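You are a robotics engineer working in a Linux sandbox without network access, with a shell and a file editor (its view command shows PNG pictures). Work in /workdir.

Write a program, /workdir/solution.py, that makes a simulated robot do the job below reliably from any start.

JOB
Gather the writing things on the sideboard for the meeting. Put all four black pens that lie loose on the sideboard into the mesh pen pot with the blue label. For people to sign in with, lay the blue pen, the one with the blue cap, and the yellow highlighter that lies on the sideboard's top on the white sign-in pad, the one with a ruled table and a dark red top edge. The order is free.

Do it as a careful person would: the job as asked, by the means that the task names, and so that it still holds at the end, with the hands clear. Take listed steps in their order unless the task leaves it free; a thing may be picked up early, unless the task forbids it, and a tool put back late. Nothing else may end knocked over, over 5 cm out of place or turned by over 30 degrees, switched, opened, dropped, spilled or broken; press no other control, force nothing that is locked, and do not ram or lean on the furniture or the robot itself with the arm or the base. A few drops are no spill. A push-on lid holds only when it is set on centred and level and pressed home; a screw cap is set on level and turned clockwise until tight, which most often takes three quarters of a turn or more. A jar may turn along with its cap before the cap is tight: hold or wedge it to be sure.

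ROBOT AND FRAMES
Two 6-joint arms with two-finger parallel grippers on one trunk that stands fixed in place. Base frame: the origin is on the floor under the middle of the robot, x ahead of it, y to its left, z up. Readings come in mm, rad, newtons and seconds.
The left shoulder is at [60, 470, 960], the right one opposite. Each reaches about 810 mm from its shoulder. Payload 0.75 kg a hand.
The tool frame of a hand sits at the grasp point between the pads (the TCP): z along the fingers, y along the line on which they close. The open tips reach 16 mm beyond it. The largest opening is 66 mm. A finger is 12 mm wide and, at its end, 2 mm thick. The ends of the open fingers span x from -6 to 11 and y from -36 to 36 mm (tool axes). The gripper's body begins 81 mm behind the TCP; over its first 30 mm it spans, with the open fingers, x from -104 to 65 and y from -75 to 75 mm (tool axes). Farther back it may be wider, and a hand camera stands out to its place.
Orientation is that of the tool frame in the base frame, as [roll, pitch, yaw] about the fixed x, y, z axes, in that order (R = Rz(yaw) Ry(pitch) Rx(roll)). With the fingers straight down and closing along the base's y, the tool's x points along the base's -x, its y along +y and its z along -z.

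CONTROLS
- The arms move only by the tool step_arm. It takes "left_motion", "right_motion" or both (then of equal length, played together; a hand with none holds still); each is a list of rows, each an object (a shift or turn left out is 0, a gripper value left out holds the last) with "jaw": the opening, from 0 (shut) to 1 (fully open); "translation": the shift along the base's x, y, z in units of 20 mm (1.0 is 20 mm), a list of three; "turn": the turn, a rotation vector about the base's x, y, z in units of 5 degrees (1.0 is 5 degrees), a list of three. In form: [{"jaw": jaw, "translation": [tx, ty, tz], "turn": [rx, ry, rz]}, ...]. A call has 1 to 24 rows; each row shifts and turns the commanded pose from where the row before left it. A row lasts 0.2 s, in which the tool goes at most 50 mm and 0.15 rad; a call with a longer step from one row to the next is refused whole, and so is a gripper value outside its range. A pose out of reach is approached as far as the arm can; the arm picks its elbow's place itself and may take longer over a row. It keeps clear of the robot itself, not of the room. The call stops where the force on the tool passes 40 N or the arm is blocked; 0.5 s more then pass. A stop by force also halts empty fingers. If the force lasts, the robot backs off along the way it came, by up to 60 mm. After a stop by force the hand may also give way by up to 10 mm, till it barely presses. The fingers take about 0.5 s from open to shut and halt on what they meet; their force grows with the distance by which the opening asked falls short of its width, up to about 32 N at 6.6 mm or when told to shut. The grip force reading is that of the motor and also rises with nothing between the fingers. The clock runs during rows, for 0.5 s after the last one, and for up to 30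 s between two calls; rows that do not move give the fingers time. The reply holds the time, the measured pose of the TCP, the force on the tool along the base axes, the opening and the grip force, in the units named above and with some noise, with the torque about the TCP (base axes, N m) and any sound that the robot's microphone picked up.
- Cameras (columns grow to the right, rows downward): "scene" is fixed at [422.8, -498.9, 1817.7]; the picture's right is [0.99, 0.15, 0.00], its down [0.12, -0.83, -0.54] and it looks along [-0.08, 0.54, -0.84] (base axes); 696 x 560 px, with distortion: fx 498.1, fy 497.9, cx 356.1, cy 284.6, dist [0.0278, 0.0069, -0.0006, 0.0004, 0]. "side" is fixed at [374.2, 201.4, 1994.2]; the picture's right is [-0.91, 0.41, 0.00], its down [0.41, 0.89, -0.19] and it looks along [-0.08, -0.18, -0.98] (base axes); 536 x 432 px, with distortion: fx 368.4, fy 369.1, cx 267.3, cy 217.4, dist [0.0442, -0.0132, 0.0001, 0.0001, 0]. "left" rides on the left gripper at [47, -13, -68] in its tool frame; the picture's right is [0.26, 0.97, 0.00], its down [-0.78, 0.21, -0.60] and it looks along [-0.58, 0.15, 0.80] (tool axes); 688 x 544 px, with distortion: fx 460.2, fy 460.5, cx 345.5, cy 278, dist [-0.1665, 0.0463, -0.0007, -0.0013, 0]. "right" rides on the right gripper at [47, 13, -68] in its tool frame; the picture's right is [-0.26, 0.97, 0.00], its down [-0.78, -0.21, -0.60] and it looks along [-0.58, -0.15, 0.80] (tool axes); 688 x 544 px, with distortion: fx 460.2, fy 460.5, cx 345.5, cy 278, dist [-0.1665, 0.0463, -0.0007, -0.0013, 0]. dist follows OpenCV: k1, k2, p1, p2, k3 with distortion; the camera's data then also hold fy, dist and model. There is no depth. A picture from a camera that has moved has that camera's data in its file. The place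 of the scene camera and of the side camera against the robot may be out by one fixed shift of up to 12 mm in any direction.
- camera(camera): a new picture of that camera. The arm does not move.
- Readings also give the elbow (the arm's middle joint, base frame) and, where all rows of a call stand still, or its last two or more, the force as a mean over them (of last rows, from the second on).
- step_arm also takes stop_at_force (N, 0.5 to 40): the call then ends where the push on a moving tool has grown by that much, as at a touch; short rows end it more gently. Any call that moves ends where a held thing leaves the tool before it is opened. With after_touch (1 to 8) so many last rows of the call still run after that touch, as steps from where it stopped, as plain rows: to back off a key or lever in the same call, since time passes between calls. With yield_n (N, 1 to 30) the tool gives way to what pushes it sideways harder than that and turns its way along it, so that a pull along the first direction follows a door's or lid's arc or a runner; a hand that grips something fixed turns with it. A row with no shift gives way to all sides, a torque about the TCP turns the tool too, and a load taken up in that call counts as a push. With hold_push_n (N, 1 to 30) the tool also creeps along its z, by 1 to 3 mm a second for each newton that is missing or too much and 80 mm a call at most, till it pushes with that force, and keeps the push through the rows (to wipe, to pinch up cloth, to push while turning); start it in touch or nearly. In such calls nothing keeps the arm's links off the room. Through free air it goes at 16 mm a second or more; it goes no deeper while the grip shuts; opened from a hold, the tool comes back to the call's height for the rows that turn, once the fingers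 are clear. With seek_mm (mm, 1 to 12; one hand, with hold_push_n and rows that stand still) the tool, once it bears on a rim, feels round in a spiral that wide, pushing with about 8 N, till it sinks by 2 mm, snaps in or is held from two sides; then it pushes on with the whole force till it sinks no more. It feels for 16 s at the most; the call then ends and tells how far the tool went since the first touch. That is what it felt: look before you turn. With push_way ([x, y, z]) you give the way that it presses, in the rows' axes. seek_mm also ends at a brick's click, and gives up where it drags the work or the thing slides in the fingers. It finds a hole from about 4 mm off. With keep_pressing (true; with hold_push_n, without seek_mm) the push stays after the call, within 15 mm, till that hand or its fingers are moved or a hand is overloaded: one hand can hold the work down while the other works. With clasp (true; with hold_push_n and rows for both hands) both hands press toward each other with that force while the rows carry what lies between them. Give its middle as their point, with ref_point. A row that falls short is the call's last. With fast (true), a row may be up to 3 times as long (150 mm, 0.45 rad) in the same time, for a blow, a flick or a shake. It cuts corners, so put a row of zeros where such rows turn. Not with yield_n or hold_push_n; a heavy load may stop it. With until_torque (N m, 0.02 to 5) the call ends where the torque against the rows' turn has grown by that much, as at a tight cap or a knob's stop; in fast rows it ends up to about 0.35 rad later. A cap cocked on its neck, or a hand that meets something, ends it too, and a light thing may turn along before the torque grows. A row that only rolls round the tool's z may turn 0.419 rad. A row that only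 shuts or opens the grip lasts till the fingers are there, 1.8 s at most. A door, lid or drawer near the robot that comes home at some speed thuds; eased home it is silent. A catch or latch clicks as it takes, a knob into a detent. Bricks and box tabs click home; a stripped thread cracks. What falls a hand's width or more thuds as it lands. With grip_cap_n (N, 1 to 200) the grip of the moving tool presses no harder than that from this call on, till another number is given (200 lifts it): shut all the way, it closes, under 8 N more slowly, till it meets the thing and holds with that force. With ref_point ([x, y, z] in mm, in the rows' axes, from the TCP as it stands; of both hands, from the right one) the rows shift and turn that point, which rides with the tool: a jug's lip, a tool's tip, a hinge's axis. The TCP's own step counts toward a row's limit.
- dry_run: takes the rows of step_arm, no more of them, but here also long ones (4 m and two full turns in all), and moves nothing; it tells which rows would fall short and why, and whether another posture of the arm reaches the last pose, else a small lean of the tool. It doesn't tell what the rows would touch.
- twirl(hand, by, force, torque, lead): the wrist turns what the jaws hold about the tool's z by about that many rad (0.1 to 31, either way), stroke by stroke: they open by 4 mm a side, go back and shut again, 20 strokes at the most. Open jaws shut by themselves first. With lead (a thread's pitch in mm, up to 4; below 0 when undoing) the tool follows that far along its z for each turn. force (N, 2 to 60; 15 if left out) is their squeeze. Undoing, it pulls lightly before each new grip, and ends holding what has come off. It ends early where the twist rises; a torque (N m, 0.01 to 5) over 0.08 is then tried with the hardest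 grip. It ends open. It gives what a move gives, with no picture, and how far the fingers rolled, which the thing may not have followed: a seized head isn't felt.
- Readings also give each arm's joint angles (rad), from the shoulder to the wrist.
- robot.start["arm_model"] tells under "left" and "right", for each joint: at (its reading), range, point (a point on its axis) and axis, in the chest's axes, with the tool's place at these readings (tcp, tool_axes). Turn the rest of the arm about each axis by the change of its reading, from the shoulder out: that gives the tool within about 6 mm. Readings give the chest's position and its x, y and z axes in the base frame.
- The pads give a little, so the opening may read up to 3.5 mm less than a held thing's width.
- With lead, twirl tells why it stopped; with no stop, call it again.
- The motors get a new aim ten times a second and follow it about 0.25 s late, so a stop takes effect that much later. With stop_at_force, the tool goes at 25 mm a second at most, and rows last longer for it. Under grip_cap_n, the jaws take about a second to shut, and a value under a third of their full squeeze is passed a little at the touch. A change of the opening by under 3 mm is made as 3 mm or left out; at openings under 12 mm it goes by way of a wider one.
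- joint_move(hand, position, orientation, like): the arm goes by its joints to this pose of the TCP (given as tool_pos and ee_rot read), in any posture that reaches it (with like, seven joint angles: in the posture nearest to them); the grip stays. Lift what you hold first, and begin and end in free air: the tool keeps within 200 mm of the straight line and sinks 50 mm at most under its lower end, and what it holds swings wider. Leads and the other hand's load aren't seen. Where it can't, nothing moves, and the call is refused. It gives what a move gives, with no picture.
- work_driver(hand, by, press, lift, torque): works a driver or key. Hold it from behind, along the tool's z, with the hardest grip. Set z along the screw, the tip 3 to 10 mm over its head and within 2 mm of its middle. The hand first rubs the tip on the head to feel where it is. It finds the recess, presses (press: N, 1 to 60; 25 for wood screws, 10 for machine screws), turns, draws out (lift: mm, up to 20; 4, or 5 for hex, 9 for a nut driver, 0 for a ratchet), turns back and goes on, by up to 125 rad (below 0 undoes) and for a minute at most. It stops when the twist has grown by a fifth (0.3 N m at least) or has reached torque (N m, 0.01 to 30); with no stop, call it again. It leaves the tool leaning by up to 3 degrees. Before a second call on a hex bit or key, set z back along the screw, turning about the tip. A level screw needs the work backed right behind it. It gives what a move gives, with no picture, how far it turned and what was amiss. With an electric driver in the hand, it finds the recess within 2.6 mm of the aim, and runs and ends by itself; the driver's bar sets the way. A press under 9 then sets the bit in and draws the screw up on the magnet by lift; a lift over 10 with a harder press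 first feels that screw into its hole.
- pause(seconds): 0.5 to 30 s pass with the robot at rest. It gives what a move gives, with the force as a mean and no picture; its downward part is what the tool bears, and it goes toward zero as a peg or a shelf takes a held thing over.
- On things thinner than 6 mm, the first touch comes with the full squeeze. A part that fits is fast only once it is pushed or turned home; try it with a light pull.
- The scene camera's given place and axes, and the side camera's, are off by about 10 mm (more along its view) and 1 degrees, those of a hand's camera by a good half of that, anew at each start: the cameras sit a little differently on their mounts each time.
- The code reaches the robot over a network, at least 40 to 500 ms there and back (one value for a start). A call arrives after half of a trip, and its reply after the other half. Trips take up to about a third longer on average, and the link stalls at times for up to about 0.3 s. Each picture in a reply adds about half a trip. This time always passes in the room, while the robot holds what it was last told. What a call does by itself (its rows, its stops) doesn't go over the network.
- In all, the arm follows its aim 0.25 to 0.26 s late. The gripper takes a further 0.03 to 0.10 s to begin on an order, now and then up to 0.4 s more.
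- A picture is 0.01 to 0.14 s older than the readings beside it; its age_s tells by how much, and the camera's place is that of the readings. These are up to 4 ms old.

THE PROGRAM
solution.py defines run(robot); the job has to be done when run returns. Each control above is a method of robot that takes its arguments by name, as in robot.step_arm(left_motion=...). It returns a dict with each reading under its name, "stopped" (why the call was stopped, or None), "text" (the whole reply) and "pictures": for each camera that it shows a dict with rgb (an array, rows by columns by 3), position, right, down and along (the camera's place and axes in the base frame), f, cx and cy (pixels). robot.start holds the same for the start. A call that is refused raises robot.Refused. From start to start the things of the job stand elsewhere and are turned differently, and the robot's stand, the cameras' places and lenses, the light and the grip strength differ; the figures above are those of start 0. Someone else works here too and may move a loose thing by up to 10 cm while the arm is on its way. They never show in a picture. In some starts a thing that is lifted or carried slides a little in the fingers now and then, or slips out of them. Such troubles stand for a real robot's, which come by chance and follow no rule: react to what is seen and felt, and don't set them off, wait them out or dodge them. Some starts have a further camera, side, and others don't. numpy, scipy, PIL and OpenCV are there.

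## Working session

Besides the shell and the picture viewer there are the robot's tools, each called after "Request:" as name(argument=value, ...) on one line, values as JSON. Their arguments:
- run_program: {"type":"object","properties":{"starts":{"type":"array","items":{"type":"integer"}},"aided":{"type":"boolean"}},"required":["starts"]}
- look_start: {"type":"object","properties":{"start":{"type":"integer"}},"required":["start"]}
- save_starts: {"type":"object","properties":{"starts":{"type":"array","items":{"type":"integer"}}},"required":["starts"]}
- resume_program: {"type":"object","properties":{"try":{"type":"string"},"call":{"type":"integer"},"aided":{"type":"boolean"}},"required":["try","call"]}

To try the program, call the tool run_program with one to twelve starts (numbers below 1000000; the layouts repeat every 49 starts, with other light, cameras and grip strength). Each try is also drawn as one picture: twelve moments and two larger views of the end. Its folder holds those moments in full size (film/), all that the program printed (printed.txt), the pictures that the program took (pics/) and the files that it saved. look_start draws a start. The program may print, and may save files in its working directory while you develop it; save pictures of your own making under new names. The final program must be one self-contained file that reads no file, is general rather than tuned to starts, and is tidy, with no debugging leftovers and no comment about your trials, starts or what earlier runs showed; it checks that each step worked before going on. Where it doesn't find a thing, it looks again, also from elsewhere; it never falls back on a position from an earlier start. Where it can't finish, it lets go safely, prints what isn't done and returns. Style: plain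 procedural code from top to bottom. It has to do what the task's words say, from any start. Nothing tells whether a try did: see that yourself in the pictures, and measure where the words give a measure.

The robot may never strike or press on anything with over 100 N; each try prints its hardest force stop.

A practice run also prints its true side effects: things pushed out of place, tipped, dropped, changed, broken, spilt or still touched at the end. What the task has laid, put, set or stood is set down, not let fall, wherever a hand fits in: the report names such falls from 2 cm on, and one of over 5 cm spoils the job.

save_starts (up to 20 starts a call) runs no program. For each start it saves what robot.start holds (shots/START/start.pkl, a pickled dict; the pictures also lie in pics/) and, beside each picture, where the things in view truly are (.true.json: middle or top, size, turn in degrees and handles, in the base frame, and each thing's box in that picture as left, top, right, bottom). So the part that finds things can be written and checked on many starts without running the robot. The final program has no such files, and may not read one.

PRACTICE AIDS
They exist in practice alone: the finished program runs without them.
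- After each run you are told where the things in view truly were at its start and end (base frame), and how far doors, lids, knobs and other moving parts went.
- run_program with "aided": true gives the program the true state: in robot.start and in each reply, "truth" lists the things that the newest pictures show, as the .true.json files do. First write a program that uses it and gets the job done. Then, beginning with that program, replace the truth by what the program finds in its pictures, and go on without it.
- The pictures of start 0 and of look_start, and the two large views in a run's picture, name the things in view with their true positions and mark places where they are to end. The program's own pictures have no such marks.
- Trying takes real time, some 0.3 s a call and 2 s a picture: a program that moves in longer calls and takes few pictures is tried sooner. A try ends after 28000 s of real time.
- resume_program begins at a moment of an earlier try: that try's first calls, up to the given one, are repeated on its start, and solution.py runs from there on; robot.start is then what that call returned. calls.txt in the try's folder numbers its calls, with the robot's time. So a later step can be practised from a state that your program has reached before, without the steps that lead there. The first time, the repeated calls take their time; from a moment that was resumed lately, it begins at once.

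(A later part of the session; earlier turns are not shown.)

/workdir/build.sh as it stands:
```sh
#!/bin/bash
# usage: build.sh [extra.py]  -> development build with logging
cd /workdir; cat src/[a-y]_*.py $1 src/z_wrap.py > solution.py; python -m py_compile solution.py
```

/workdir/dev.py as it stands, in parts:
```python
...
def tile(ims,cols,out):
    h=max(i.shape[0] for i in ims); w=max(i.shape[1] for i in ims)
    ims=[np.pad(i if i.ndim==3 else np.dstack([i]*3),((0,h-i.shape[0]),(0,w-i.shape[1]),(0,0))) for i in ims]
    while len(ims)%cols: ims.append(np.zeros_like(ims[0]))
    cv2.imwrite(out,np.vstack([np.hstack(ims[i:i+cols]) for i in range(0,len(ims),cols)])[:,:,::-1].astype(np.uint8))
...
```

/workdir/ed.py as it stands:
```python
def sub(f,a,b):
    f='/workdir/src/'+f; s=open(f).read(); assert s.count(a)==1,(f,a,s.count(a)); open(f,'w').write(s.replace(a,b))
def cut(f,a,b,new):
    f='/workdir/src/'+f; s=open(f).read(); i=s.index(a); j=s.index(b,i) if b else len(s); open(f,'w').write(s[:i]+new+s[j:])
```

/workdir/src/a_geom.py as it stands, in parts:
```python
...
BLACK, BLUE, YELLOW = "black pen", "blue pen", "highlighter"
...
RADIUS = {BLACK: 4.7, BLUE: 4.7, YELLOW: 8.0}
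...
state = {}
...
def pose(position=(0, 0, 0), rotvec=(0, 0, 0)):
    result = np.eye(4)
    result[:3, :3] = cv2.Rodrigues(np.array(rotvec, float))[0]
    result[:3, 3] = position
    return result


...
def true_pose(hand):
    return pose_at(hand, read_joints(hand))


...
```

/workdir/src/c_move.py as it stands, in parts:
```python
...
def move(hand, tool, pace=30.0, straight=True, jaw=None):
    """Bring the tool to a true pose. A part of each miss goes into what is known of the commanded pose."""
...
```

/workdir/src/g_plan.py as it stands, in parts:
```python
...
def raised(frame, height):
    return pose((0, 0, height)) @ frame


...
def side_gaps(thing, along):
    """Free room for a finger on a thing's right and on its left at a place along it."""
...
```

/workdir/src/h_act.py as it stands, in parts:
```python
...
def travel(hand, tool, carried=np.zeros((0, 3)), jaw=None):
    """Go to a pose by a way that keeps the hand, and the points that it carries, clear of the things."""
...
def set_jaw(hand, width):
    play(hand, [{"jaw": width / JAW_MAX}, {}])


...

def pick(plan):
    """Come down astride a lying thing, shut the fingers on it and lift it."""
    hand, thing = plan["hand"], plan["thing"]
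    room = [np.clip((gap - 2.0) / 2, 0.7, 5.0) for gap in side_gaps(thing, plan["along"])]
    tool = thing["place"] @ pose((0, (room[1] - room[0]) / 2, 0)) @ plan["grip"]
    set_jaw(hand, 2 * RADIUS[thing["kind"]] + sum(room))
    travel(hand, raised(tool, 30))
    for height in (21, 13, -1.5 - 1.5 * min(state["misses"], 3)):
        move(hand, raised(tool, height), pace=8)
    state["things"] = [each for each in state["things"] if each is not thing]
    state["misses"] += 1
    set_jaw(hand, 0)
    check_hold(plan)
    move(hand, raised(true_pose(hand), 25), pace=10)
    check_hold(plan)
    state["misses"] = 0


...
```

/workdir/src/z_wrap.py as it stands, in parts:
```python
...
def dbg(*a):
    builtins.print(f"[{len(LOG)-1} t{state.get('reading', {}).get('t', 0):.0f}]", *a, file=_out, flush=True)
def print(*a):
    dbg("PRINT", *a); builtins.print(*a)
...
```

Request:
run_program(starts=[45,46,47,48,2024])

```text
start 45: the program ran to its end; ended at 412 s after 245 calls; force stops 0; side effects: none; picture: runs/021_start45/film.png
truly, at the start (base frame, mm): gel pen middle [480.0, -226.0, 905.0], turned 88.0 degrees; blue-labelled pen pot middle [395.0, -351.0, 949.0], turned -10.0 degrees; gel pen middle [469.0, -211.0, 905.0], turned 90.0 degrees; gel pen middle [449.0, -187.0, 905.0], turned 90.0 degrees; gel pen middle [463.0, -175.0, 905.0], turned 91.0 degrees; gel pen middle [397.0, 97.0, 905.0], turned -90.0 degrees; sign-in pad middle [510.0, -21.0, 904.0], turned -90.0 degrees; highlighter middle [391.0, 397.0, 908.0], turned -90.0 degrees; highlighter cap middle [343.0, 397.0, 909.0], turned -90.0 degrees; start key middle [512.0, 601.0, 919.0], slid to -0.0 (shut 0.0, open 2.0); second key middle [512.0, 620.0, 919.0],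 slid to -0.0 (shut 0.0, open 2.0); minute key middle [512.0, 639.0, 919.0], slid to -0.0 (shut 0.0, open 2.0); digital timer middle [520.0, 620.0, 909.0], turned -90.0 degrees; pen cap middle [334.0, 97.0, 906.0], turned -90.0 degrees; pen cap middle [511.0, -187.0, 906.0], turned 90.0 degrees; pen cap middle [525.0, -174.0, 906.0], turned 91.0 degrees
truly, at the end (base frame, mm): gel pen middle [398.0, -377.0, 974.0], turned 48.0 degrees; blue-labelled pen pot middle [395.0, -351.0, 949.0], turned -10.0 degrees; gel pen middle [390.0, -367.0, 973.0], turned 85.0 degrees; gel pen middle [418.0, -353.0, 974.0], turned -124.0 degrees; gel pen middle [408.0, -357.0, 970.0], turned 32.0 degrees; gel pen middle [466.0, -26.0, 913.0], turned -135.0 degrees; sign-in pad middle [510.0, -21.0, 904.0], turned -90.0 degrees; highlighter middle [512.0, -14.0, 916.0], turned -135.0 degrees; pen cap middle [370.0, -363.0, 920.0], turned 48.0 degrees; pen cap middle [372.0, -339.0, 920.0], turned 85.0 degrees; pen cap middle [383.0, -330.0, 919.0], turned 32.0 degrees; pen cap middle [397.0, -327.0, 921.0], turned -124.0 degrees; printed paper slip middle [417.0, -508.0, 881.0], its own corners [[400.0, -483.0, 880.0], [400.0, -533.0, 880.0], [434.0, -533.0, 880.0], [434.0, -483.0, 880.0]], 100% lying open; guest sign middle [577.0, -351.0, 1029.0], turned -90.0 degrees; chair sign middle [577.0, -351.0, 1014.0], turned -90.0 degrees; big pump bottle middle [557.0, -602.0, 1160.0], turned -90.0 degrees
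truly, parts that move: start key slides from 0 (shut) to 2 (open) mm: -0 at the start, -0 to -0 on the way, -0 at the end; second key slides from 0 (shut) to 2 (open) mm: -0 at the start, -0 to -0 on the way, -0 at the end; minute key slides from 0 (shut) to 2 (open) mm: -0 at the start, -0 to -0 on the way, -0 at the end; left drawer slides from 0 (shut) to 230 (open) mm: 36 at the start, 36 to 36 on the way, 36 at the end; middle drawer slides from 0 (shut) to 230 (open) mm: 0 at the start, 0 to 0 on the way, 0 at the end
Trying again, as the right arm was stopped in row 8 (right hand): the held thing left the tool; the commanded pose is now the measured one.
Trying again, as the black pen isn't in the fingers.
The job is done.

start 46: the program ran to its end; ended at 400 s after 232 calls; force stops 0; side effects: none; picture: runs/021_start46/film.png
truly, at the start (base frame, mm): gel pen middle [530.0, -276.0, 905.0], turned 88.0 degrees; blue-labelled pen pot middle [447.0, -371.0, 949.0], turned 88.0 degrees; gel pen middle [519.0, -261.0, 905.0], turned 90.0 degrees; gel pen middle [499.0, -237.0, 905.0], turned 90.0 degrees; gel pen middle [513.0, -225.0, 905.0], turned 91.0 degrees; gel pen middle [447.0, 47.0, 905.0], turned -90.0 degrees; sign-in pad middle [560.0, -71.0, 904.0], turned -90.0 degrees; highlighter middle [441.0, 347.0, 908.0], turned -90.0 degrees; highlighter cap middle [393.0, 347.0, 909.0], turned -90.0 degrees; start key middle [562.0, 551.0, 919.0], slid to -0.0 (shut 0.0, open 2.0); second key middle [562.0, 570.0, 919.0], slid to -0.0 (shut 0.0, open 2.0); minute key middle [562.0, 589.0, 919.0], slid to -0.0 (shut 0.0, open 2.0); digital timer middle [570.0, 570.0, 909.0], turned -90.0 degrees; pen cap middle [384.0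, 47.0, 906.0], turned -90.0 degrees; pen cap middle [561.0, -237.0, 906.0], turned 90.0 degrees; pen cap middle [575.0, -224.0, 906.0], turned 91.0 degrees
truly, at the end (base frame, mm): gel pen middle [469.0, -387.0, 978.0], turned -100.0 degrees; blue-labelled pen pot middle [447.0, -371.0, 949.0], turned 88.0 degrees; gel pen middle [468.0, -375.0, 974.0], turned -85.0 degrees; gel pen middle [454.0, -390.0, 972.0], turned -33.0 degrees; gel pen middle [470.0, -365.0, 975.0], turned -84.0 degrees; gel pen middle [568.0, -129.0, 913.0], turned -90.0 degrees; sign-in pad middle [561.0, -70.0, 904.0], turned -90.0 degrees; highlighter middle [514.0, -51.0, 916.0], turned -135.0 degrees; pen cap middle [421.0, -377.0, 920.0], turned -33.0 degrees; pen cap middle [445.0, -379.0, 921.0], turned -100.0 degrees; pen cap middle [438.0, -361.0, 921.0], turned -85.0 degrees; pen cap middle [442.0, -351.0, 921.0], turned -84.0 degrees; printed paper slip middle [467.0, -558.0, 881.0], its own corners [[450.0, -533.0, 880.0], [450.0, -583.0, 880.0], [484.0, -583.0, 880.0], [484.0, -533.0, 880.0]], 100% lying open; guest sign middle [627.0, -401.0, 1029.0], turned -90.0 degrees; chair sign middle [627.0, -401.0, 1014.0], turned -90.0 degrees
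truly, parts that move: start key slides from 0 (shut) to 2 (open) mm: -0 at the start, -0 to -0 on the way, -0 at the end; second key slides from 0 (shut) to 2 (open) mm: -0 at the start, -0 to -0 on the way, -0 at the end; minute key slides from 0 (shut) to 2 (open) mm: -0 at the start, -0 to -0 on the way, -0 at the end; left drawer slides from 0 (shut) to 230 (open) mm: 36 at the start, 36 to 36 on the way, 36 at the end; middle drawer slides from 0 (shut) to 230 (open) mm: 0 at the start, 0 to 0 on the way, 0 at the end
The job is done.

start 47: the program ran to its end; ended at 487 s after 243 calls; force stops 0; side effects: none; picture: runs/021_start47/film.png
truly, at the start (base frame, mm): gel pen middle [530.0, -276.0, 905.0], turned 88.0 degrees; blue-labelled pen pot middle [449.0, -380.0, 949.0], turned 105.0 degrees; gel pen middle [519.0, -261.0, 905.0], turned 90.0 degrees; gel pen middle [499.0, -237.0, 905.0], turned 90.0 degrees; gel pen middle [513.0, -225.0, 905.0], turned 91.0 degrees; gel pen middle [447.0, 47.0, 905.0], turned -90.0 degrees; sign-in pad middle [560.0, -71.0, 904.0], turned -90.0 degrees; highlighter middle [441.0, 347.0, 908.0], turned -90.0 degrees; highlighter cap middle [393.0, 347.0, 909.0], turned -90.0 degrees; start key middle [562.0, 551.0, 919.0], slid to -0.0 (shut 0.0, open 2.0); second key middle [562.0, 570.0, 919.0], slid to -0.0 (shut 0.0, open 2.0); minute key middle [562.0, 589.0, 919.0], slid to -0.0 (shut 0.0, open 2.0); pen cap middle [384.0, 47.0, 906.0], turned -90.0 degrees; digital timer middle [570.0, 570.0, 909.0], turned -90.0 degrees; pen cap middle [561.0, -237.0, 906.0], turned 90.0 degrees; pen cap middle [575.0, -224.0, 906.0], turned 91.0 degrees
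truly, at the end (base frame, mm): gel pen middle [461.0, -387.0, 969.0], turned -127.0 degrees; blue-labelled pen pot middle [449.0, -380.0, 949.0], turned 106.0 degrees; gel pen middle [465.0, -377.0, 970.0], turned 77.0 degrees; gel pen middle [465.0, -398.0, 975.0], turned -107.0 degrees; gel pen middle [468.0, -367.0, 973.0], turned 13.0 degrees; gel pen middle [565.0, -131.0, 913.0], turned -90.0 degrees; sign-in pad middle [560.0, -72.0, 904.0], turned -90.0 degrees; highlighter middle [514.0, -52.0, 916.0], turned -135.0 degrees; pen cap middle [425.0, -374.0, 920.0], turned -127.0 degrees; pen cap middle [435.0, -389.0, 921.0], turned -107.0 degrees; pen cap middle [430.0, -365.0, 920.0], turned 77.0 degrees; pen cap middle [437.0, -357.0, 920.0], turned 13.0 degrees; printed paper slip middle [467.0, -558.0, 881.0], its own corners [[450.0, -533.0, 880.0], [450.0, -583.0, 880.0], [484.0, -583.0, 880.0], [484.0, -533.0, 880.0]], 100% lying open; guest sign middle [627.0, -401.0, 1029.0], turned -90.0 degrees; chair sign middle [627.0, -401.0, 1014.0], turned -90.0 degrees
truly, parts that move: start key slides from 0 (shut) to 2 (open) mm: -0 at the start, -0 to -0 on the way, -0 at the end; second key slides from 0 (shut) to 2 (open) mm: -0 at the start, -0 to -0 on the way, -0 at the end; minute key slides from 0 (shut) to 2 (open) mm: -0 at the start, -0 to -0 on the way, -0 at the end; left drawer slides from 0 (shut) to 230 (open) mm: 36 at the start, 36 to 36 on the way, 36 at the end; middle drawer slides from 0 (shut) to 230 (open) mm: 0 at the start, 0 to 0 on the way, 0 at the end
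Trying again, as the black pen isn't where it was.
The job is done.

start 48: the program ran to its end; ended at 441 s after 212 calls; force stops 0; side effects: none; picture: runs/021_start48/film.png
truly, at the start (base frame, mm): gel pen middle [480.0, -276.0, 905.0], turned 88.0 degrees; blue-labelled pen pot middle [402.0, -395.0, 949.0], turned -149.0 degrees; gel pen middle [469.0, -261.0, 905.0], turned 90.0 degrees; gel pen middle [449.0, -237.0, 905.0], turned 90.0 degrees; gel pen middle [463.0, -225.0, 905.0], turned 91.0 degrees; gel pen middle [397.0, 47.0, 905.0], turned -90.0 degrees; sign-in pad middle [510.0, -71.0, 904.0], turned -90.0 degrees; highlighter middle [391.0, 347.0, 908.0], turned -90.0 degrees; highlighter cap middle [343.0, 347.0, 909.0], turned -90.0 degrees; start key middle [512.0, 551.0, 919.0], slid to -0.0 (shut 0.0, open 2.0); second key middle [512.0, 570.0, 919.0], slid to -0.0 (shut 0.0, open 2.0); minute key middle [512.0, 589.0, 919.0], slid to -0.0 (shut 0.0, open 2.0); guest sign middle [577.0, -401.0, 1029.0], turned -90.0 degrees; digital timer middle [520.0, 570.0, 909.0], turned -90.0 degrees; chair sign middle [577.0, -401.0, 1014.0], turned -90.0 degrees; observer sign middle [577.0, -401.0, 998.0], turned -90.0 degrees
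truly, at the end (base frame, mm): gel pen middle [412.0, -403.0, 969.0], turned 28.0 degrees; blue-labelled pen pot middle [402.0, -395.0, 949.0], turned -149.0 degrees; gel pen middle [400.0, -415.0, 971.0], turned -167.0 degrees; gel pen middle [423.0, -400.0, 974.0], turned -93.0 degrees; gel pen middle [415.0, -419.0, 978.0], turned -112.0 degrees; gel pen middle [516.0, -130.0, 913.0], turned -91.0 degrees; sign-in pad middle [510.0, -71.0, 904.0], turned -90.0 degrees; highlighter middle [489.0, -63.0, 916.0], turned -120.0 degrees; pen cap middle [377.0, -387.0, 921.0], turned -167.0 degrees; pen cap middle [395.0, -403.0, 921.0], turned -112.0 degrees; pen cap middle [385.0, -378.0, 919.0], turned 28.0 degrees; pen cap middle [399.0, -378.0, 921.0], turned -93.0 degrees; printed paper slip middle [417.0, -558.0, 881.0], its own corners [[400.0, -533.0, 880.0], [400.0, -583.0, 880.0], [434.0, -583.0, 880.0], [434.0, -533.0, 880.0]], 100% lying open; guest sign middle [577.0, -401.0, 1029.0], turned -90.0 degrees; chair sign middle [577.0, -401.0, 1014.0], turned -90.0 degrees; observer sign middle [577.0, -401.0, 998.0], turned -90.0 degrees
truly, parts that move: start key slides from 0 (shut) to 2 (open) mm: -0 at the start, -0 to -0 on the way, -0 at the end; second key slides from 0 (shut) to 2 (open) mm: -0 at the start, -0 to -0 on the way, -0 at the end; minute key slides from 0 (shut) to 2 (open) mm: -0 at the start, -0 to -0 on the way, -0 at the end; middle drawer slides from 0 (shut) to 230 (open) mm: 0 at the start, 0 to 0 on the way, 0 at the end
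The job is done.

start 2024: the program ran to its end; ended at 514 s after 269 calls; force stops 0; side effects: none; picture: runs/021_start2024/film.png
truly, at the start (base frame, mm): gel pen middle [480.0, -276.0, 905.0], turned 88.0 degrees; blue-labelled pen pot middle [404.0, -374.0, 949.0], turned -62.0 degrees; gel pen middle [469.0, -261.0, 905.0], turned 90.0 degrees; gel pen middle [449.0, -237.0, 905.0], turned 90.0 degrees; gel pen middle [463.0, -225.0, 905.0], turned 91.0 degrees; gel pen middle [397.0, 47.0, 905.0], turned -90.0 degrees; sign-in pad middle [510.0, -71.0, 904.0], turned -90.0 degrees; highlighter middle [391.0, 347.0, 908.0], turned -90.0 degrees; highlighter cap middle [343.0, 347.0, 909.0], turned -90.0 degrees; guest sign middle [577.0, -401.0, 1029.0], turned -90.0 degrees; chair sign middle [577.0, -401.0, 1014.0], turned -90.0 degrees; start key middle [512.0, 551.0, 919.0], slid to -0.0 (shut 0.0, open 2.0); second key middle [512.0, 570.0, 919.0], slid to -0.0 (shut 0.0, open 2.0); observer sign middle [577.0, -401.0, 998.0], turned -90.0 degrees; pen cap middle [511.0, -237.0, 906.0], turned 90.0 degrees; minute key middle [512.0, 588.0, 919.0], slid to -0.0 (shut 0.0, open 2.0)
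truly, at the end (base frame, mm): gel pen middle [415.0, -394.0, 973.0], turned -36.0 degrees; blue-labelled pen pot middle [404.0, -374.0, 949.0], turned -62.0 degrees; gel pen middle [418.0, -375.0, 970.0], turned -51.0 degrees; gel pen middle [399.0, -397.0, 973.0], turned -131.0 degrees; gel pen middle [424.0, -367.0, 972.0], turned -96.0 degrees; gel pen middle [517.0, -97.0, 913.0], turned -93.0 degrees; sign-in pad middle [510.0, -63.0, 904.0], turned -92.0 degrees; highlighter middle [485.0, -32.0, 916.0], turned -121.0 degrees; pen cap middle [382.0, -389.0, 920.0], turned -36.0 degrees; pen cap middle [376.0, -372.0, 921.0], turned -131.0 degrees; pen cap middle [383.0, -360.0, 920.0], turned -51.0 degrees; pen cap middle [393.0, -351.0, 921.0], turned -96.0 degrees; printed paper slip middle [417.0, -558.0, 881.0], its own corners [[400.0, -533.0, 880.0], [400.0, -583.0, 880.0], [434.0, -583.0, 880.0], [434.0, -533.0, 880.0]], 100% lying open; guest sign middle [577.0, -401.0, 1029.0], turned -90.0 degrees; chair sign middle [577.0, -401.0, 1014.0], turned -90.0 degrees; observer sign middle [577.0, -401.0, 998.0], turned -90.0 degrees
truly, parts that move: start key slides from 0 (shut) to 2 (open) mm: -0 at the start, -0 to -0 on the way, -0 at the end; second key slides from 0 (shut) to 2 (open) mm: -0 at the start, -0 to -0 on the way, -0 at the end; minute key slides from 0 (shut) to 2 (open) mm: -0 at the start, -0 to -0 on the way, -0 at the end; middle drawer slides from 0 (shut) to 230 (open) mm: 0 at the start, 0 to 0 on the way, 0 at the end
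Trying again, as the blue pen isn't in the fingers.
Trying again, as the blue pen isn't in the fingers.
The job is done.
```

```bash
cd /workdir && cp solution.py /tmp/final_v1.py && cp -r src /tmp/src_021 && ls runs/021_start2024/pics | grep png | tail -22 | tr '\n' ' '; echo; awk '{printf "%s:%s:%s ", $1,$2,substr($4,1,1)}' runs/021_start2024/calls.txt | cut -d' ' -f205-; echo; ls runs/021_start45/pics | grep png | tr '\n' ' ' | sed 's/.png//g'; echo; awk '{printf "%s%s ", $1,substr($4,1,1)}' runs/021_start45/calls.txt | cut -d' ' -f40-200
```

```text
142_left.png 156_left.png 161_left.png 168_right.png 169_left.png 183_left.png 188_left.png 193_left.png 200_right.png 201_left.png 215_left.png 220_left.png 227_left.png 244_left.png 248_right.png 262_left.png 267_right.png 281_left.png 285_right.png 304_right.png 307_right.png 309_right.png 
205:373.8:s 206:375.9:s 207:377.7:s 208:377.9:c 209:384.3:s 210:390.0:s 211:390.9:s 212:391.1:c 213:394.0:s 214:395.6:s 215:396.7:s 216:398.1:s 217:399.2:s 218:400.6:s 219:401.9:s 220:403.7:s 221:405.8:s 222:411.4:s 223:412.3:s 224:416.9:s 225:417.1:c 226:423.9:s 227:429.5:s 228:430.4:s 229:430.7:c 230:433.2:s 231:434.8:s 232:435.9:s 233:437.9:s 234:439.0:s 235:440.6:s 236:441.9:s 237:443.6:s 238:445.8:s 239:451.3:s 240:452.3:s 241:456.8:s 242:457.1:c 243:464.5:s 244:470.1:s 245:471.0:s 246:471.2:c 247:473.7:s 248:475.3:s 249:476.4:s 250:478.4:s 251:479.5:s 252:481.1:s 253:482.4:s 254:484.7:s 255:485.9:s 256:488.2:s 257:489.6:s 258:490.9:s 259:492.3:s 260:493.6:s 261:494.9:s 262:496.9:s 263:498.9:s 264:499.1:c 265:502.4:s 266:502.6:c 267:506.5:s 268:506.7:c 269:513.5:s 

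000_left 000_right 000_scene 000_side 001_scene 002_side 006_left 008_left 011_left 013_left 016_left 018_left 021_left 025_right 027_right 030_right 032_right 035_right 037_right 040_right 044_left 047_left 049_left 052_left 054_left 058_right 061_right 065_right 066_left 086_right 089_right 090_left 105_right 108_right 111_right 112_left 126_right 130_right 131_left 143_left 149_left 156_right 157_left 171_left 177_left 183_right 184_left 198_left 203_left 210_right 211_left 224_left 229_left 237_left 253_left 256_left 275_left 278_right 282_left 
40s 41c 42s 43c 44s 45s 46c 47s 48c 49s 50s 51c 52c 53s 54s 55s 56s 57s 58s 59s 60s 61s 62s 63s 64s 65s 66s 67s 68s 69c 70s 71c 72c 73s 74s 75s 76s 77s 78s 79s 80s 81s 82s 83s 84s 85c 86s 87c 88s 89s 90c 91c 92s 93s 94s 95s 96s 97s 98s 99s 100s 101s 102s 103c 104s 105s 106c 107c 108s 109s 110s 111s 112s 113s 114s 115s 116s 117s 118c 119s 120s 121s 122s 123c 124s 125s 126s 127s 128s 129c 130c 131s 132s 133s 134s 135s 136s 137s 138s 139s 140s 141s 142s 143c 144s 145s 146s 147s 148c 149s 150s 151s 152s 153c 154c 155s 156s 157s 158s 159s 160s 161s 162s 163s 164s 165s 166s 167c 168s 169s 170s 171s 172c 173s 174s 175s 176s 177s 178c 179c 180s 181s 182s 183s 184s 185s 186s 187s 188s 189s 190s 191c 192s 193s 194s 195s 196c 197s 198s 199s 200s
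```

```bash
cd /workdir && python - <<'E'
from dev import *
rd=lambda f: cv2.imread(f)[:,:,::-1]
ims=[cv2.resize(rd(f'runs/021_start2024/pics/{n}.png'),None,fx=.62,fy=.62,interpolation=cv2.INTER_AREA) for n in ('248_right','267_right','285_right')]
ims+=[cv2.resize(rd(f'runs/021_start45/pics/{n}.png'),None,fx=.62,fy=.62,interpolation=cv2.INTER_AREA) for n in ('089_right','105_right','108_right','111_right','126_right','130_right')]
tile([np.clip(i*1.4,0,255) for i in ims],3,'/tmp/a.png')
E
```

```text
(no output)
```

View /tmp/a.png

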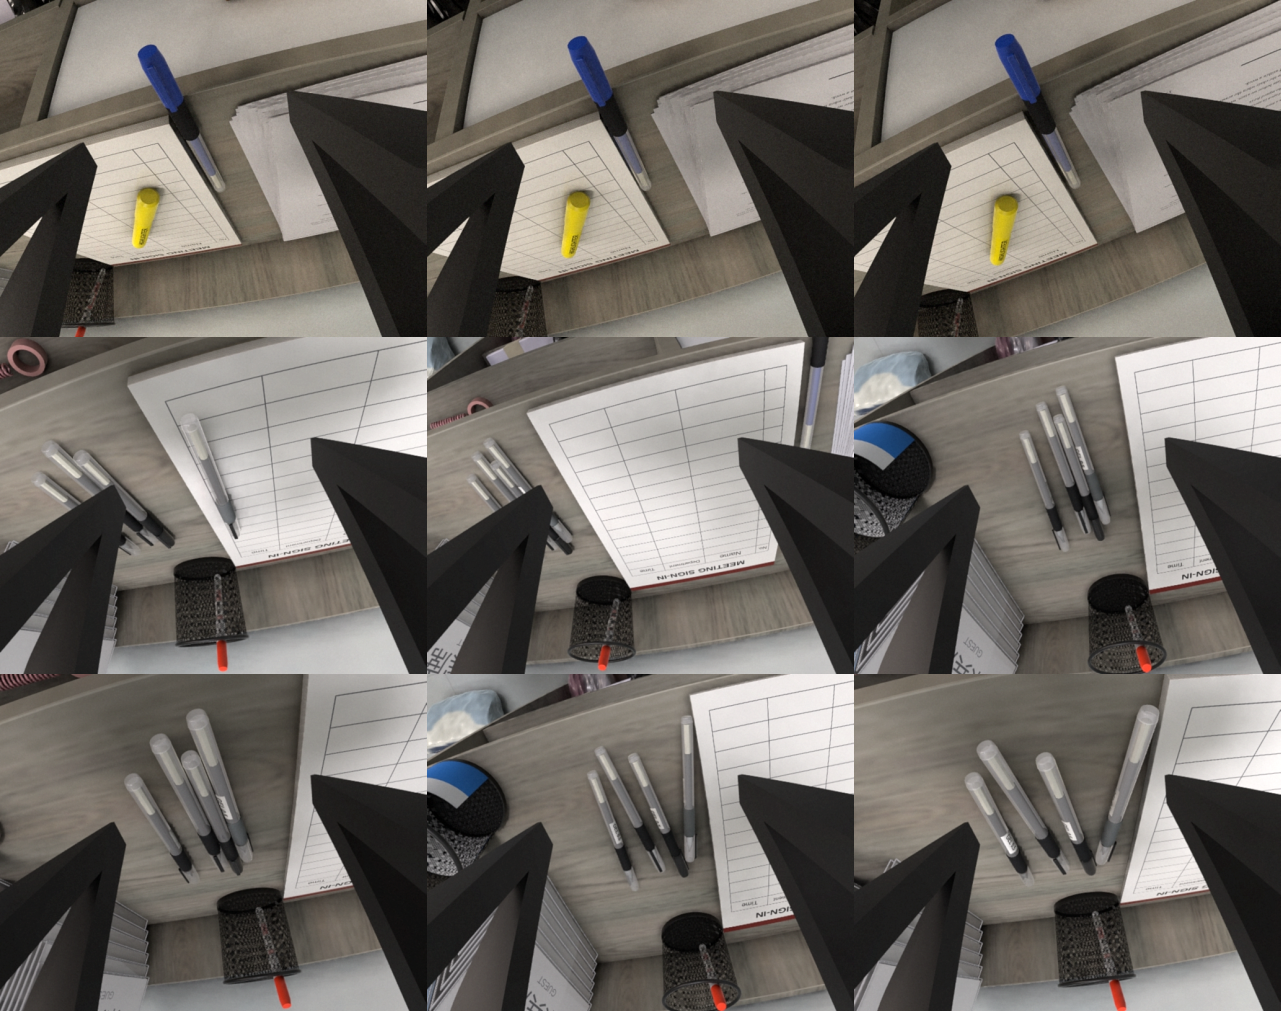

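```bash
cd /workdir && ./build.sh
```

```text
(no output)
```

Request:
run_program(starts=[2024], aided=true)

```text
start 2024: the program ran to its end; ended at 424 s after 240 calls; force stops 0; side effects: none; picture: runs/022_start2024/film.png
truly, at the start (base frame, mm): gel pen middle [480.0, -276.0, 905.0], turned 88.0 degrees; blue-labelled pen pot middle [404.0, -374.0, 949.0], turned -62.0 degrees; gel pen middle [469.0, -261.0, 905.0], turned 90.0 degrees; gel pen middle [449.0, -237.0, 905.0], turned 90.0 degrees; gel pen middle [463.0, -225.0, 905.0], turned 91.0 degrees; gel pen middle [397.0, 47.0, 905.0], turned -90.0 degrees; sign-in pad middle [510.0, -71.0, 904.0], turned -90.0 degrees; highlighter middle [391.0, 347.0, 908.0], turned -90.0 degrees; highlighter cap middle [343.0, 347.0, 909.0], turned -90.0 degrees; guest sign middle [577.0, -401.0, 1029.0], turned -90.0 degrees; chair sign middle [577.0, -401.0, 1014.0], turned -90.0 degrees; start key middle [512.0, 551.0, 919.0], slid to -0.0 (shut 0.0, open 2.0); second key middle [512.0, 570.0, 919.0], slid to -0.0 (shut 0.0, open 2.0); observer sign middle [577.0, -401.0, 998.0], turned -90.0 degrees; pen cap middle [511.0, -237.0, 906.0], turned 90.0 degrees; minute key middle [512.0, 588.0, 919.0], slid to -0.0 (shut 0.0, open 2.0)
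truly, at the end (base frame, mm): gel pen middle [424.0, -389.0, 976.0], turned -125.0 degrees; blue-labelled pen pot middle [404.0, -374.0, 949.0], turned -62.0 degrees; gel pen middle [410.0, -386.0, 970.0], turned -120.0 degrees; gel pen middle [402.0, -389.0, 975.0], turned -153.0 degrees; gel pen middle [402.0, -402.0, 975.0], turned -122.0 degrees; gel pen middle [514.0, -40.0, 913.0], turned -120.0 degrees; sign-in pad middle [511.0, -72.0, 904.0], turned -90.0 degrees; highlighter middle [464.0, -51.0, 916.0], turned -119.0 degrees; pen cap middle [377.0, -385.0, 921.0], turned -122.0 degrees; pen cap middle [377.0, -371.0, 921.0], turned -153.0 degrees; pen cap middle [397.0, -381.0, 921.0], turned -125.0 degrees; pen cap middle [386.0, -357.0, 920.0], turned -120.0 degrees; printed paper slip middle [417.0, -558.0, 881.0], its own corners [[400.0, -533.0, 880.0], [400.0, -583.0, 880.0], [434.0, -583.0, 880.0], [434.0, -533.0, 880.0]], 100% lying open; guest sign middle [577.0, -401.0, 1029.0], turned -90.0 degrees; chair sign middle [577.0, -401.0, 1014.0], turned -90.0 degrees; observer sign middle [577.0, -401.0, 998.0], turned -90.0 degrees
truly, parts that move: start key slides from 0 (shut) to 2 (open) mm: -0 at the start, -0 to -0 on the way, -0 at the end; second key slides from 0 (shut) to 2 (open) mm: -0 at the start, -0 to -0 on the way, -0 at the end; minute key slides from 0 (shut) to 2 (open) mm: -0 at the start, -0 to -0 on the way, -0 at the end; middle drawer slides from 0 (shut) to 230 (open) mm: 0 at the start, 0 to 0 on the way, 0 at the end
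The job is done.
```

```bash
cd /workdir && cp /tmp/final_v1.py solution.py; grep -v "   pots" runs/022_start2024/out.txt | awk '/PLAN \(.(left|right)., .blue/{f=1} f' | cut -c1-170 | head -16; cat > t74.py <<'E'
import re,glob,numpy as np
for f in sorted(glob.glob('runs/01[2-9]*/out.txt')+glob.glob('runs/02*/out.txt')):
    plan=None; lines=open(f).read().split('\n'); pad=re.search(r"true pad \[(\d+).0, (-?\d+)",lines[0]); out=[]
    for i,l in enumerate(lines):
        m=re.search(r"PLAN \('(\w+)', '(.....) \S+ \[(.*?)\].*, (\d+), array\((.*)\)\)",l)
        if m: plan=m
        m=re.search(r"move \w+ .* err \[(.*?)\] dq .* F \[(.*?)\] open (.*)",l)
        if m: last=np.array(m[1].split(),float)
        m=re.search(r"jaw \w+ (\S+) (\S+) (\S+)",l)
        if m and float(m[1])==0 and plan and plan[2]=='blue ':
            out.append(f"{plan[1][0]}{plan[5].replace(' ','').replace('.','')} y{last[1]:.1f} z{last[2]:.1f} {'ok' if float(m[2])>5 else 'MISS'}")
    if out: print(f[5:-8].replace('_start',':'),pad and pad.groups(),' | '.join(out))
E
python t74.py
```

```text
[214 t374] PLAN ('left', 'blue  1.02 [-112.2  119.5    4.7] 180', 'pad', 'blue  1.02 [ 8.4 33.  12.7] 150', 0.64, 70, array([180.,  38.,   0.]))
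[215 t377]    move left [-195.2  107.4   69.5] err [ 1.4  1.  -2.2] dq [  5  -3  12  -3 -14   0] F [  7 -18   0] open 66.0
[216 t377]   notice left blue  1.01 [-112.8  120.6    4.7] 180 known 2
[217 t380]    jaw left 16.100149954644092 16.0 0.1
[218 t381]    move left [-120.9  122.3   65.3] err [-2.1 -0.8 -4.2] dq [-4  4  7  0 -6 -8] F [ 0 -4  6] open 16.0
[219 t382]    move left [-120.9  122.3   46.3] err [-1.5  0.4 -1.4] dq [-3 -1  7  3 -2 -6] F [ 1 -4  6] open 16.0
[220 t384]    move left [-120.9  122.3   37.3] err [-0.7  0.   0. ] dq [-3  1 -1  4  5 -6] F [ 1 -4  7] open 16.0
[221 t385]    move left [-120.9  122.3   29.3] err [-0.6 -0.1  0.6] dq [ 0 -1 -2 -5  4  1] F [ 1 -3  7] open 16.0
[222 t386]    move left [-120.9  122.3   14.8] err [ 1.3 -1.1  2.9] dq [  1   0 -10  -1   6  -2] F [ 0 -3 10] open 15.6
[223 t388]    jaw left 0 8.4 32.9
[224 t388]       TRUE gel pen [-113  116   28] y-90 t90
[224 t390]    move left [-119.1  120.6   42. ] err [-0.3 -1.4 -1.7] dq [ 0  7 -8 -6  3 10] F [-1  0 -9] open 8.4
[225 t390]       TRUE gel pen [-113  116   51] y-90 t90
[225 t391]    move left [-119.4  119.1   65.3] err [ 0.  -0.2 -1.9] dq [ 2  1  2 -5 -6  3] F [-1  1 -9] open 8.4
[226 t391]       TRUE gel pen [ 5 32 50] y-120 t90
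[226 t393]    move left [ 1.3 37.1 65.3] err [ 0.3 -0.2 -1.5] dq [-1  3  0  5 -2  3] F [-18  24  -4] open 8.4
012:0 ('510', '-21') l[180,38,0] y0.5 z1.2 ok
012:1019 ('560', '-71') r[180,45,0] y-0.1 z3.2 ok
012:103 ('510', '-121') r[180,15,0] y0.7 z1.2 ok
012:37 ('560', '-71') r[180,45,0] y2.4 z5.2 ok
012:59 ('610', '-121') r[180,38,0] y1.1 z2.3 ok
012:73 ('560', '-71') r[180,45,0] y0.3 z3.5 ok
013:51 None r[180,45,0] y1.1 z4.0 ok
013:52 None r[180,45,0] y0.8 z2.6 ok
013:54 None r[180,15,0] y0.2 z1.2 ok
013:55 None r[180,45,0] y0.6 z2.9 ok
013:57 None r[180,45,0] y1.7 z6.7 ok
013:60 None r[180,38,0] y0.8 z3.0 ok
013:62 None r[180,45,0] y1.0 z1.7 ok
013:63 None r[180,8,0] y0.6 z0.9 ok
014:2 ('560', '-71') r[180,45,0] y1.0 z3.3 ok
014:3 ('560', '-71') r[180,38,0] y0.6 z1.9 ok
014:5 ('510', '-121') r[180,15,0] y0.3 z1.7 ok
014:8 ('560', '-71') r[180,45,0] y0.8 z2.0 ok
016:10 ('610', '-121') r[180,45,0] y0.7 z2.2 ok
016:19 ('560', '-71') r[180,45,0] y1.4 z5.2 ok
016:21 ('510', '-21') l[180,38,0] y-0.5 z3.6 ok
016:25 ('560', '-71') r[180,38,7] y1.3 z2.5 ok
017:101 ('560', '-71') r[180,45,0] y1.3 z5.4 ok
017:102 ('610', '-121') r[180,38,0] y0.9 z2.5 ok
017:111 ('560', '-71') r[180,45,0] y1.3 z3.6 ok
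017:70 ('510', '-21') l[180,38,0] y-0.3 z2.8 ok
017:80 ('560', '-71') r[180,45,0] y1.3 z3.1 ok
017:83 ('510', '-121') r[180,15,0] y1.0 z8.3 MISS | r[180,22,0] y0.2 z3.0 ok
017:86 ('560', '-71') r[180,45,0] y1.1 z1.6 ok
018:108 ('610', '-121') r[180,38,0] y1.4 z2.5 ok
018:122 ('560', '-71') r[180,45,0] y1.7 z3.3 ok
018:135 ('560', '-71') r[180,45,0] y0.6 z7.0 ok
018:50 ('560', '-71') r[180,45,0] y0.1 z2.2 ok
018:65 ('510', '-121') r[180,8,0] y0.5 z9.8 MISS | r[180,22,0] y0.9 z11.4 MISS | r[180,0,7] y0.5 z4.1 ok
018:78 ('560', '-71') r[180,45,0] y1.6 z4.1 ok
018:87 ('560', '-21') l[180,45,0] y-0.8 z6.2 ok
019:114 ('510', '-121') r[180,8,0] y1.3 z2.6 ok
019:119 ('510', '-21') l[180,38,0] y-1.2 z2.1 ok
019:127 ('560', '-71') r[180,45,0] y-0.5 z3.1 ok
019:130 ('560', '-71') r[180,38,7] y0.6 z2.0 ok
019:132 ('510', '-121') r[180,22,0] y0.8 z3.2 ok
019:65 ('510', '-121') r[180,8,0] y0.1 z1.9 ok
019:83 ('510', '-121') r[180,15,0] y0.9 z2.1 ok
022:2024 ('510', '-71') l[180,38,0] y-1.1 z2.9 ok
```

```bash
cd /workdir && python - <<'E'
import re,glob,numpy as np
ok=[];bad=[]
for f in sorted(glob.glob('runs/01[2-9]*/out.txt')+glob.glob('runs/02*/out.txt')):
    lines=open(f).read().split('\n'); plan=None
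    for i,l in enumerate(lines):
        m=re.search(r"PLAN \('(\w+)', '(.....) \S+ \[(.*?)\].*, (\d+), array\((.*)\)\)",l)
        if m: plan=m
        m=re.search(r"move \w+ .* err \[(.*?)\] dq .* F \[(.*?)\] open (.*)",l)
        if m: last=np.array(m[1].split(),float)
        m=re.search(r"jaw \w+ (\S+) (\S+) (\S+)",l)
        if m and float(m[1])==0 and plan:
            good=(5.4<float(m[2])<12.9) if plan[2]!='highl' else float(m[2])>12
            (ok if good else bad).append((plan[2],last[2],float(m[2]),f[5:-8]))
for k in ('black','blue ','highl'):
    z=np.array([r[1] for r in ok if r[0]==k]); print(k,len(z),np.percentile(z,[5,50,90,99,100]).round(1))
print([r for r in ok if r[1]>6.5]); print(bad)
E
for s in 43 47; do ls runs/021_start$s/pics runs/020_start$s/pics 2>/dev/null | grep png | tr '\n' ' ' | sed 's/.png//g;s/_right/r/g;s/_left/l/g' | cut -d' ' -f18-; echo; done
```

```text
black 291 [-0.1  1.5  2.8  4.3  4.9]
blue  44 [1.2 2.8 5.2 6.9 7. ]
highl 48 [-0.1  1.6  2.7 12.7 12.9]
[('blue ', np.float64(6.7), 8.4, '013_start57'), ('highl', np.float64(12.9), 14.6, '014_start5'), ('highl', np.float64(12.5), 14.4, '016_start21'), ('blue ', np.float64(7.0), 8.4, '018_start135')]
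[('black', np.float64(9.1), 0.0, '016_start19'), ('blue ', np.float64(8.3), 0.0, '017_start83'), ('blue ', np.float64(9.8), 0.0, '018_start65'), ('blue ', np.float64(11.4), 0.0, '018_start65')]
035r 037r 040r 044l 047l 049l 052l 054l 058r 061r 063r 067l 071r 072l 092r 095r 096l 115r 118r 120r 122r 123l 135l 140l 147r 148l 168r 171r 172l 185l 190l 197r 199r 203r 204l 217l 222l 229r 230l 244l 249l 257l 273l 277r 297r 299r 301r 

035r 038r 040r 044l 048r 052l 055l 057l 060l 064r 067r 069r 073l 076r 077l 097r 099r 100l 120r 122r 123l 135l 140l 147r 148l 162l 167l 174r 176r 178r 179l 194l 199l 206r 207l 221l 226l 234l 252l 256r 275r 278r 280r 
```

```bash
cd /workdir && python - <<'E'
from dev import *
rd=lambda f: cv2.resize(cv2.imread(f)[:,:,::-1],None,fx=.6,fy=.6,interpolation=cv2.INTER_AREA)
ims=[rd(f'runs/020_start43/pics/{n}_right.png') for n in ('115','118','120')]+[rd(f'runs/021_start47/pics/{n}_right.png') for n in ('174','176','178')]
tile([np.clip(i*1.3,0,255) for i in ims],3,'/tmp/a.png')
E
```

```text
(no output)
```

View /tmp/a.png

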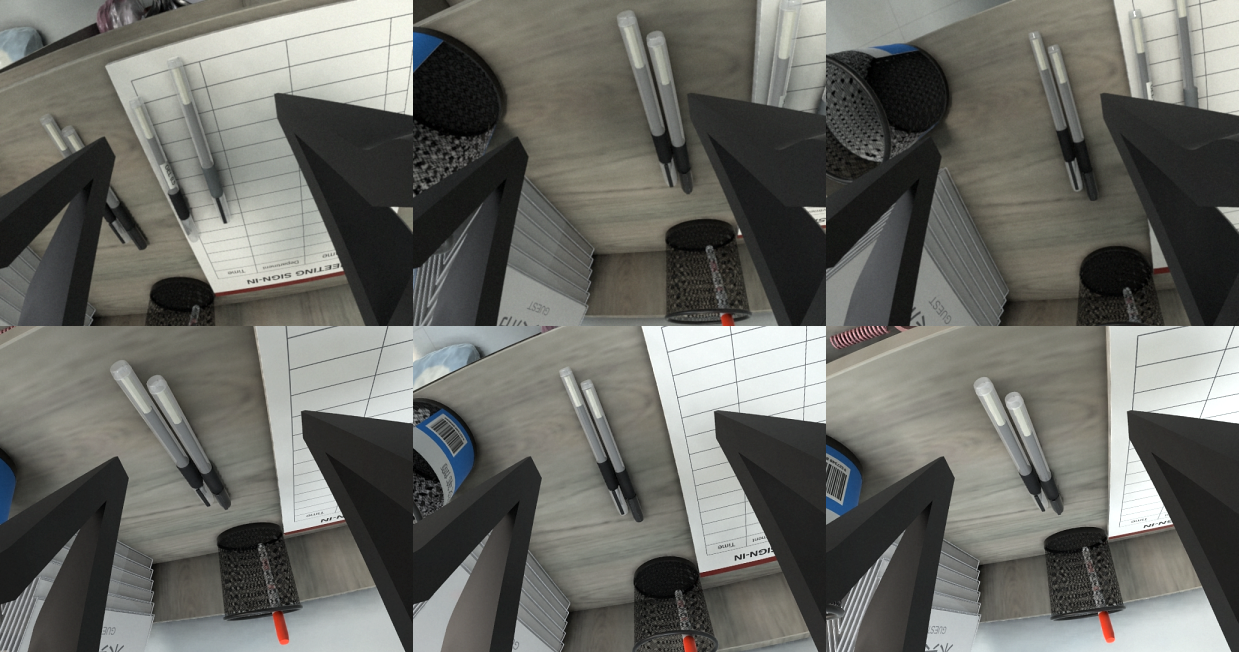

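```bash
cd /workdir && python - <<'E'
from ed import *
cut('h_act.py','def pick(plan):','    state["things"] = [each for each in state["things"] if each is not thing]','''def come_astride(plan):
    """Bring the fingertips down on both sides of a thing. If one lands on a neighbour, try farther from that."""
    hand, thing = plan["hand"], plan["thing"]
    right, left = (np.clip((gap - 2.0) / 2, 0.7, 5.0) for gap in side_gaps(thing, plan["along"]))
    set_jaw(hand, 2 * RADIUS[thing["kind"]] + right + left)
    for nudge in (0.0, 2.5, 4.5):
        tool = thing["place"] @ pose((0, (left - right) / 2 + nudge * np.sign(left - right), 0)) @ plan["grip"]
        travel(hand, raised(tool, 30))
        for height in (21, 13, -1.5 - 1.5 * min(state["misses"], 3)):
            move(hand, raised(tool, height), pace=8)
        if true_pose(hand)[2, 3] < tool[2, 3] + 6 or left == right:
            return


def pick(plan):
    """Shut the fingers on a lying thing and lift it."""
    hand, thing = plan["hand"], plan["thing"]
    come_astride(plan)
''')
E
sed -n '/^def come_astride/,/^def lay/p' src/h_act.py
cat > fault2.py <<'E'


_come_astride = come_astride
_once = [1]
def come_astride(plan):
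    thing = plan["thing"]
    if thing["kind"] == BLUE and _once[0]:
        _once[0] -= 1; dbg("FAULT aim"); real = thing["place"]; gaps = side_gaps(thing, plan["along"])
        _gaps = globals()["side_gaps"]; globals()["side_gaps"] = lambda *a: gaps
        thing["place"] = pose((0, -5.0, 0)) @ real
        try: _come_astride(plan)
        finally: globals()["side_gaps"] = _gaps
    else:
        _come_astride(plan)
E
./build.sh fault2.py
```

```text
def come_astride(plan):
    """Bring the fingertips down on both sides of a thing. If one lands on a neighbour, try farther from that."""
    hand, thing = plan["hand"], plan["thing"]
    right, left = (np.clip((gap - 2.0) / 2, 0.7, 5.0) for gap in side_gaps(thing, plan["along"]))
    set_jaw(hand, 2 * RADIUS[thing["kind"]] + right + left)
    for nudge in (0.0, 2.5, 4.5):
        tool = thing["place"] @ pose((0, (left - right) / 2 + nudge * np.sign(left - right), 0)) @ plan["grip"]
        travel(hand, raised(tool, 30))
        for height in (21, 13, -1.5 - 1.5 * min(state["misses"], 3)):
            move(hand, raised(tool, height), pace=8)
        if true_pose(hand)[2, 3] < tool[2, 3] + 6 or left == right:
            return


def pick(plan):
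    """Shut the fingers on a lying thing and lift it."""
    hand, thing = plan["hand"], plan["thing"]
    come_astride(plan)
    state["things"] = [each for each in state["things"] if each is not thing]
    state["misses"] += 1
    set_jaw(hand, 0)
    check_hold(plan)
    move(hand, raised(true_pose(hand), 25), pace=10)
    check_hold(plan)
    state["misses"] = 0


def lay(plan):
```

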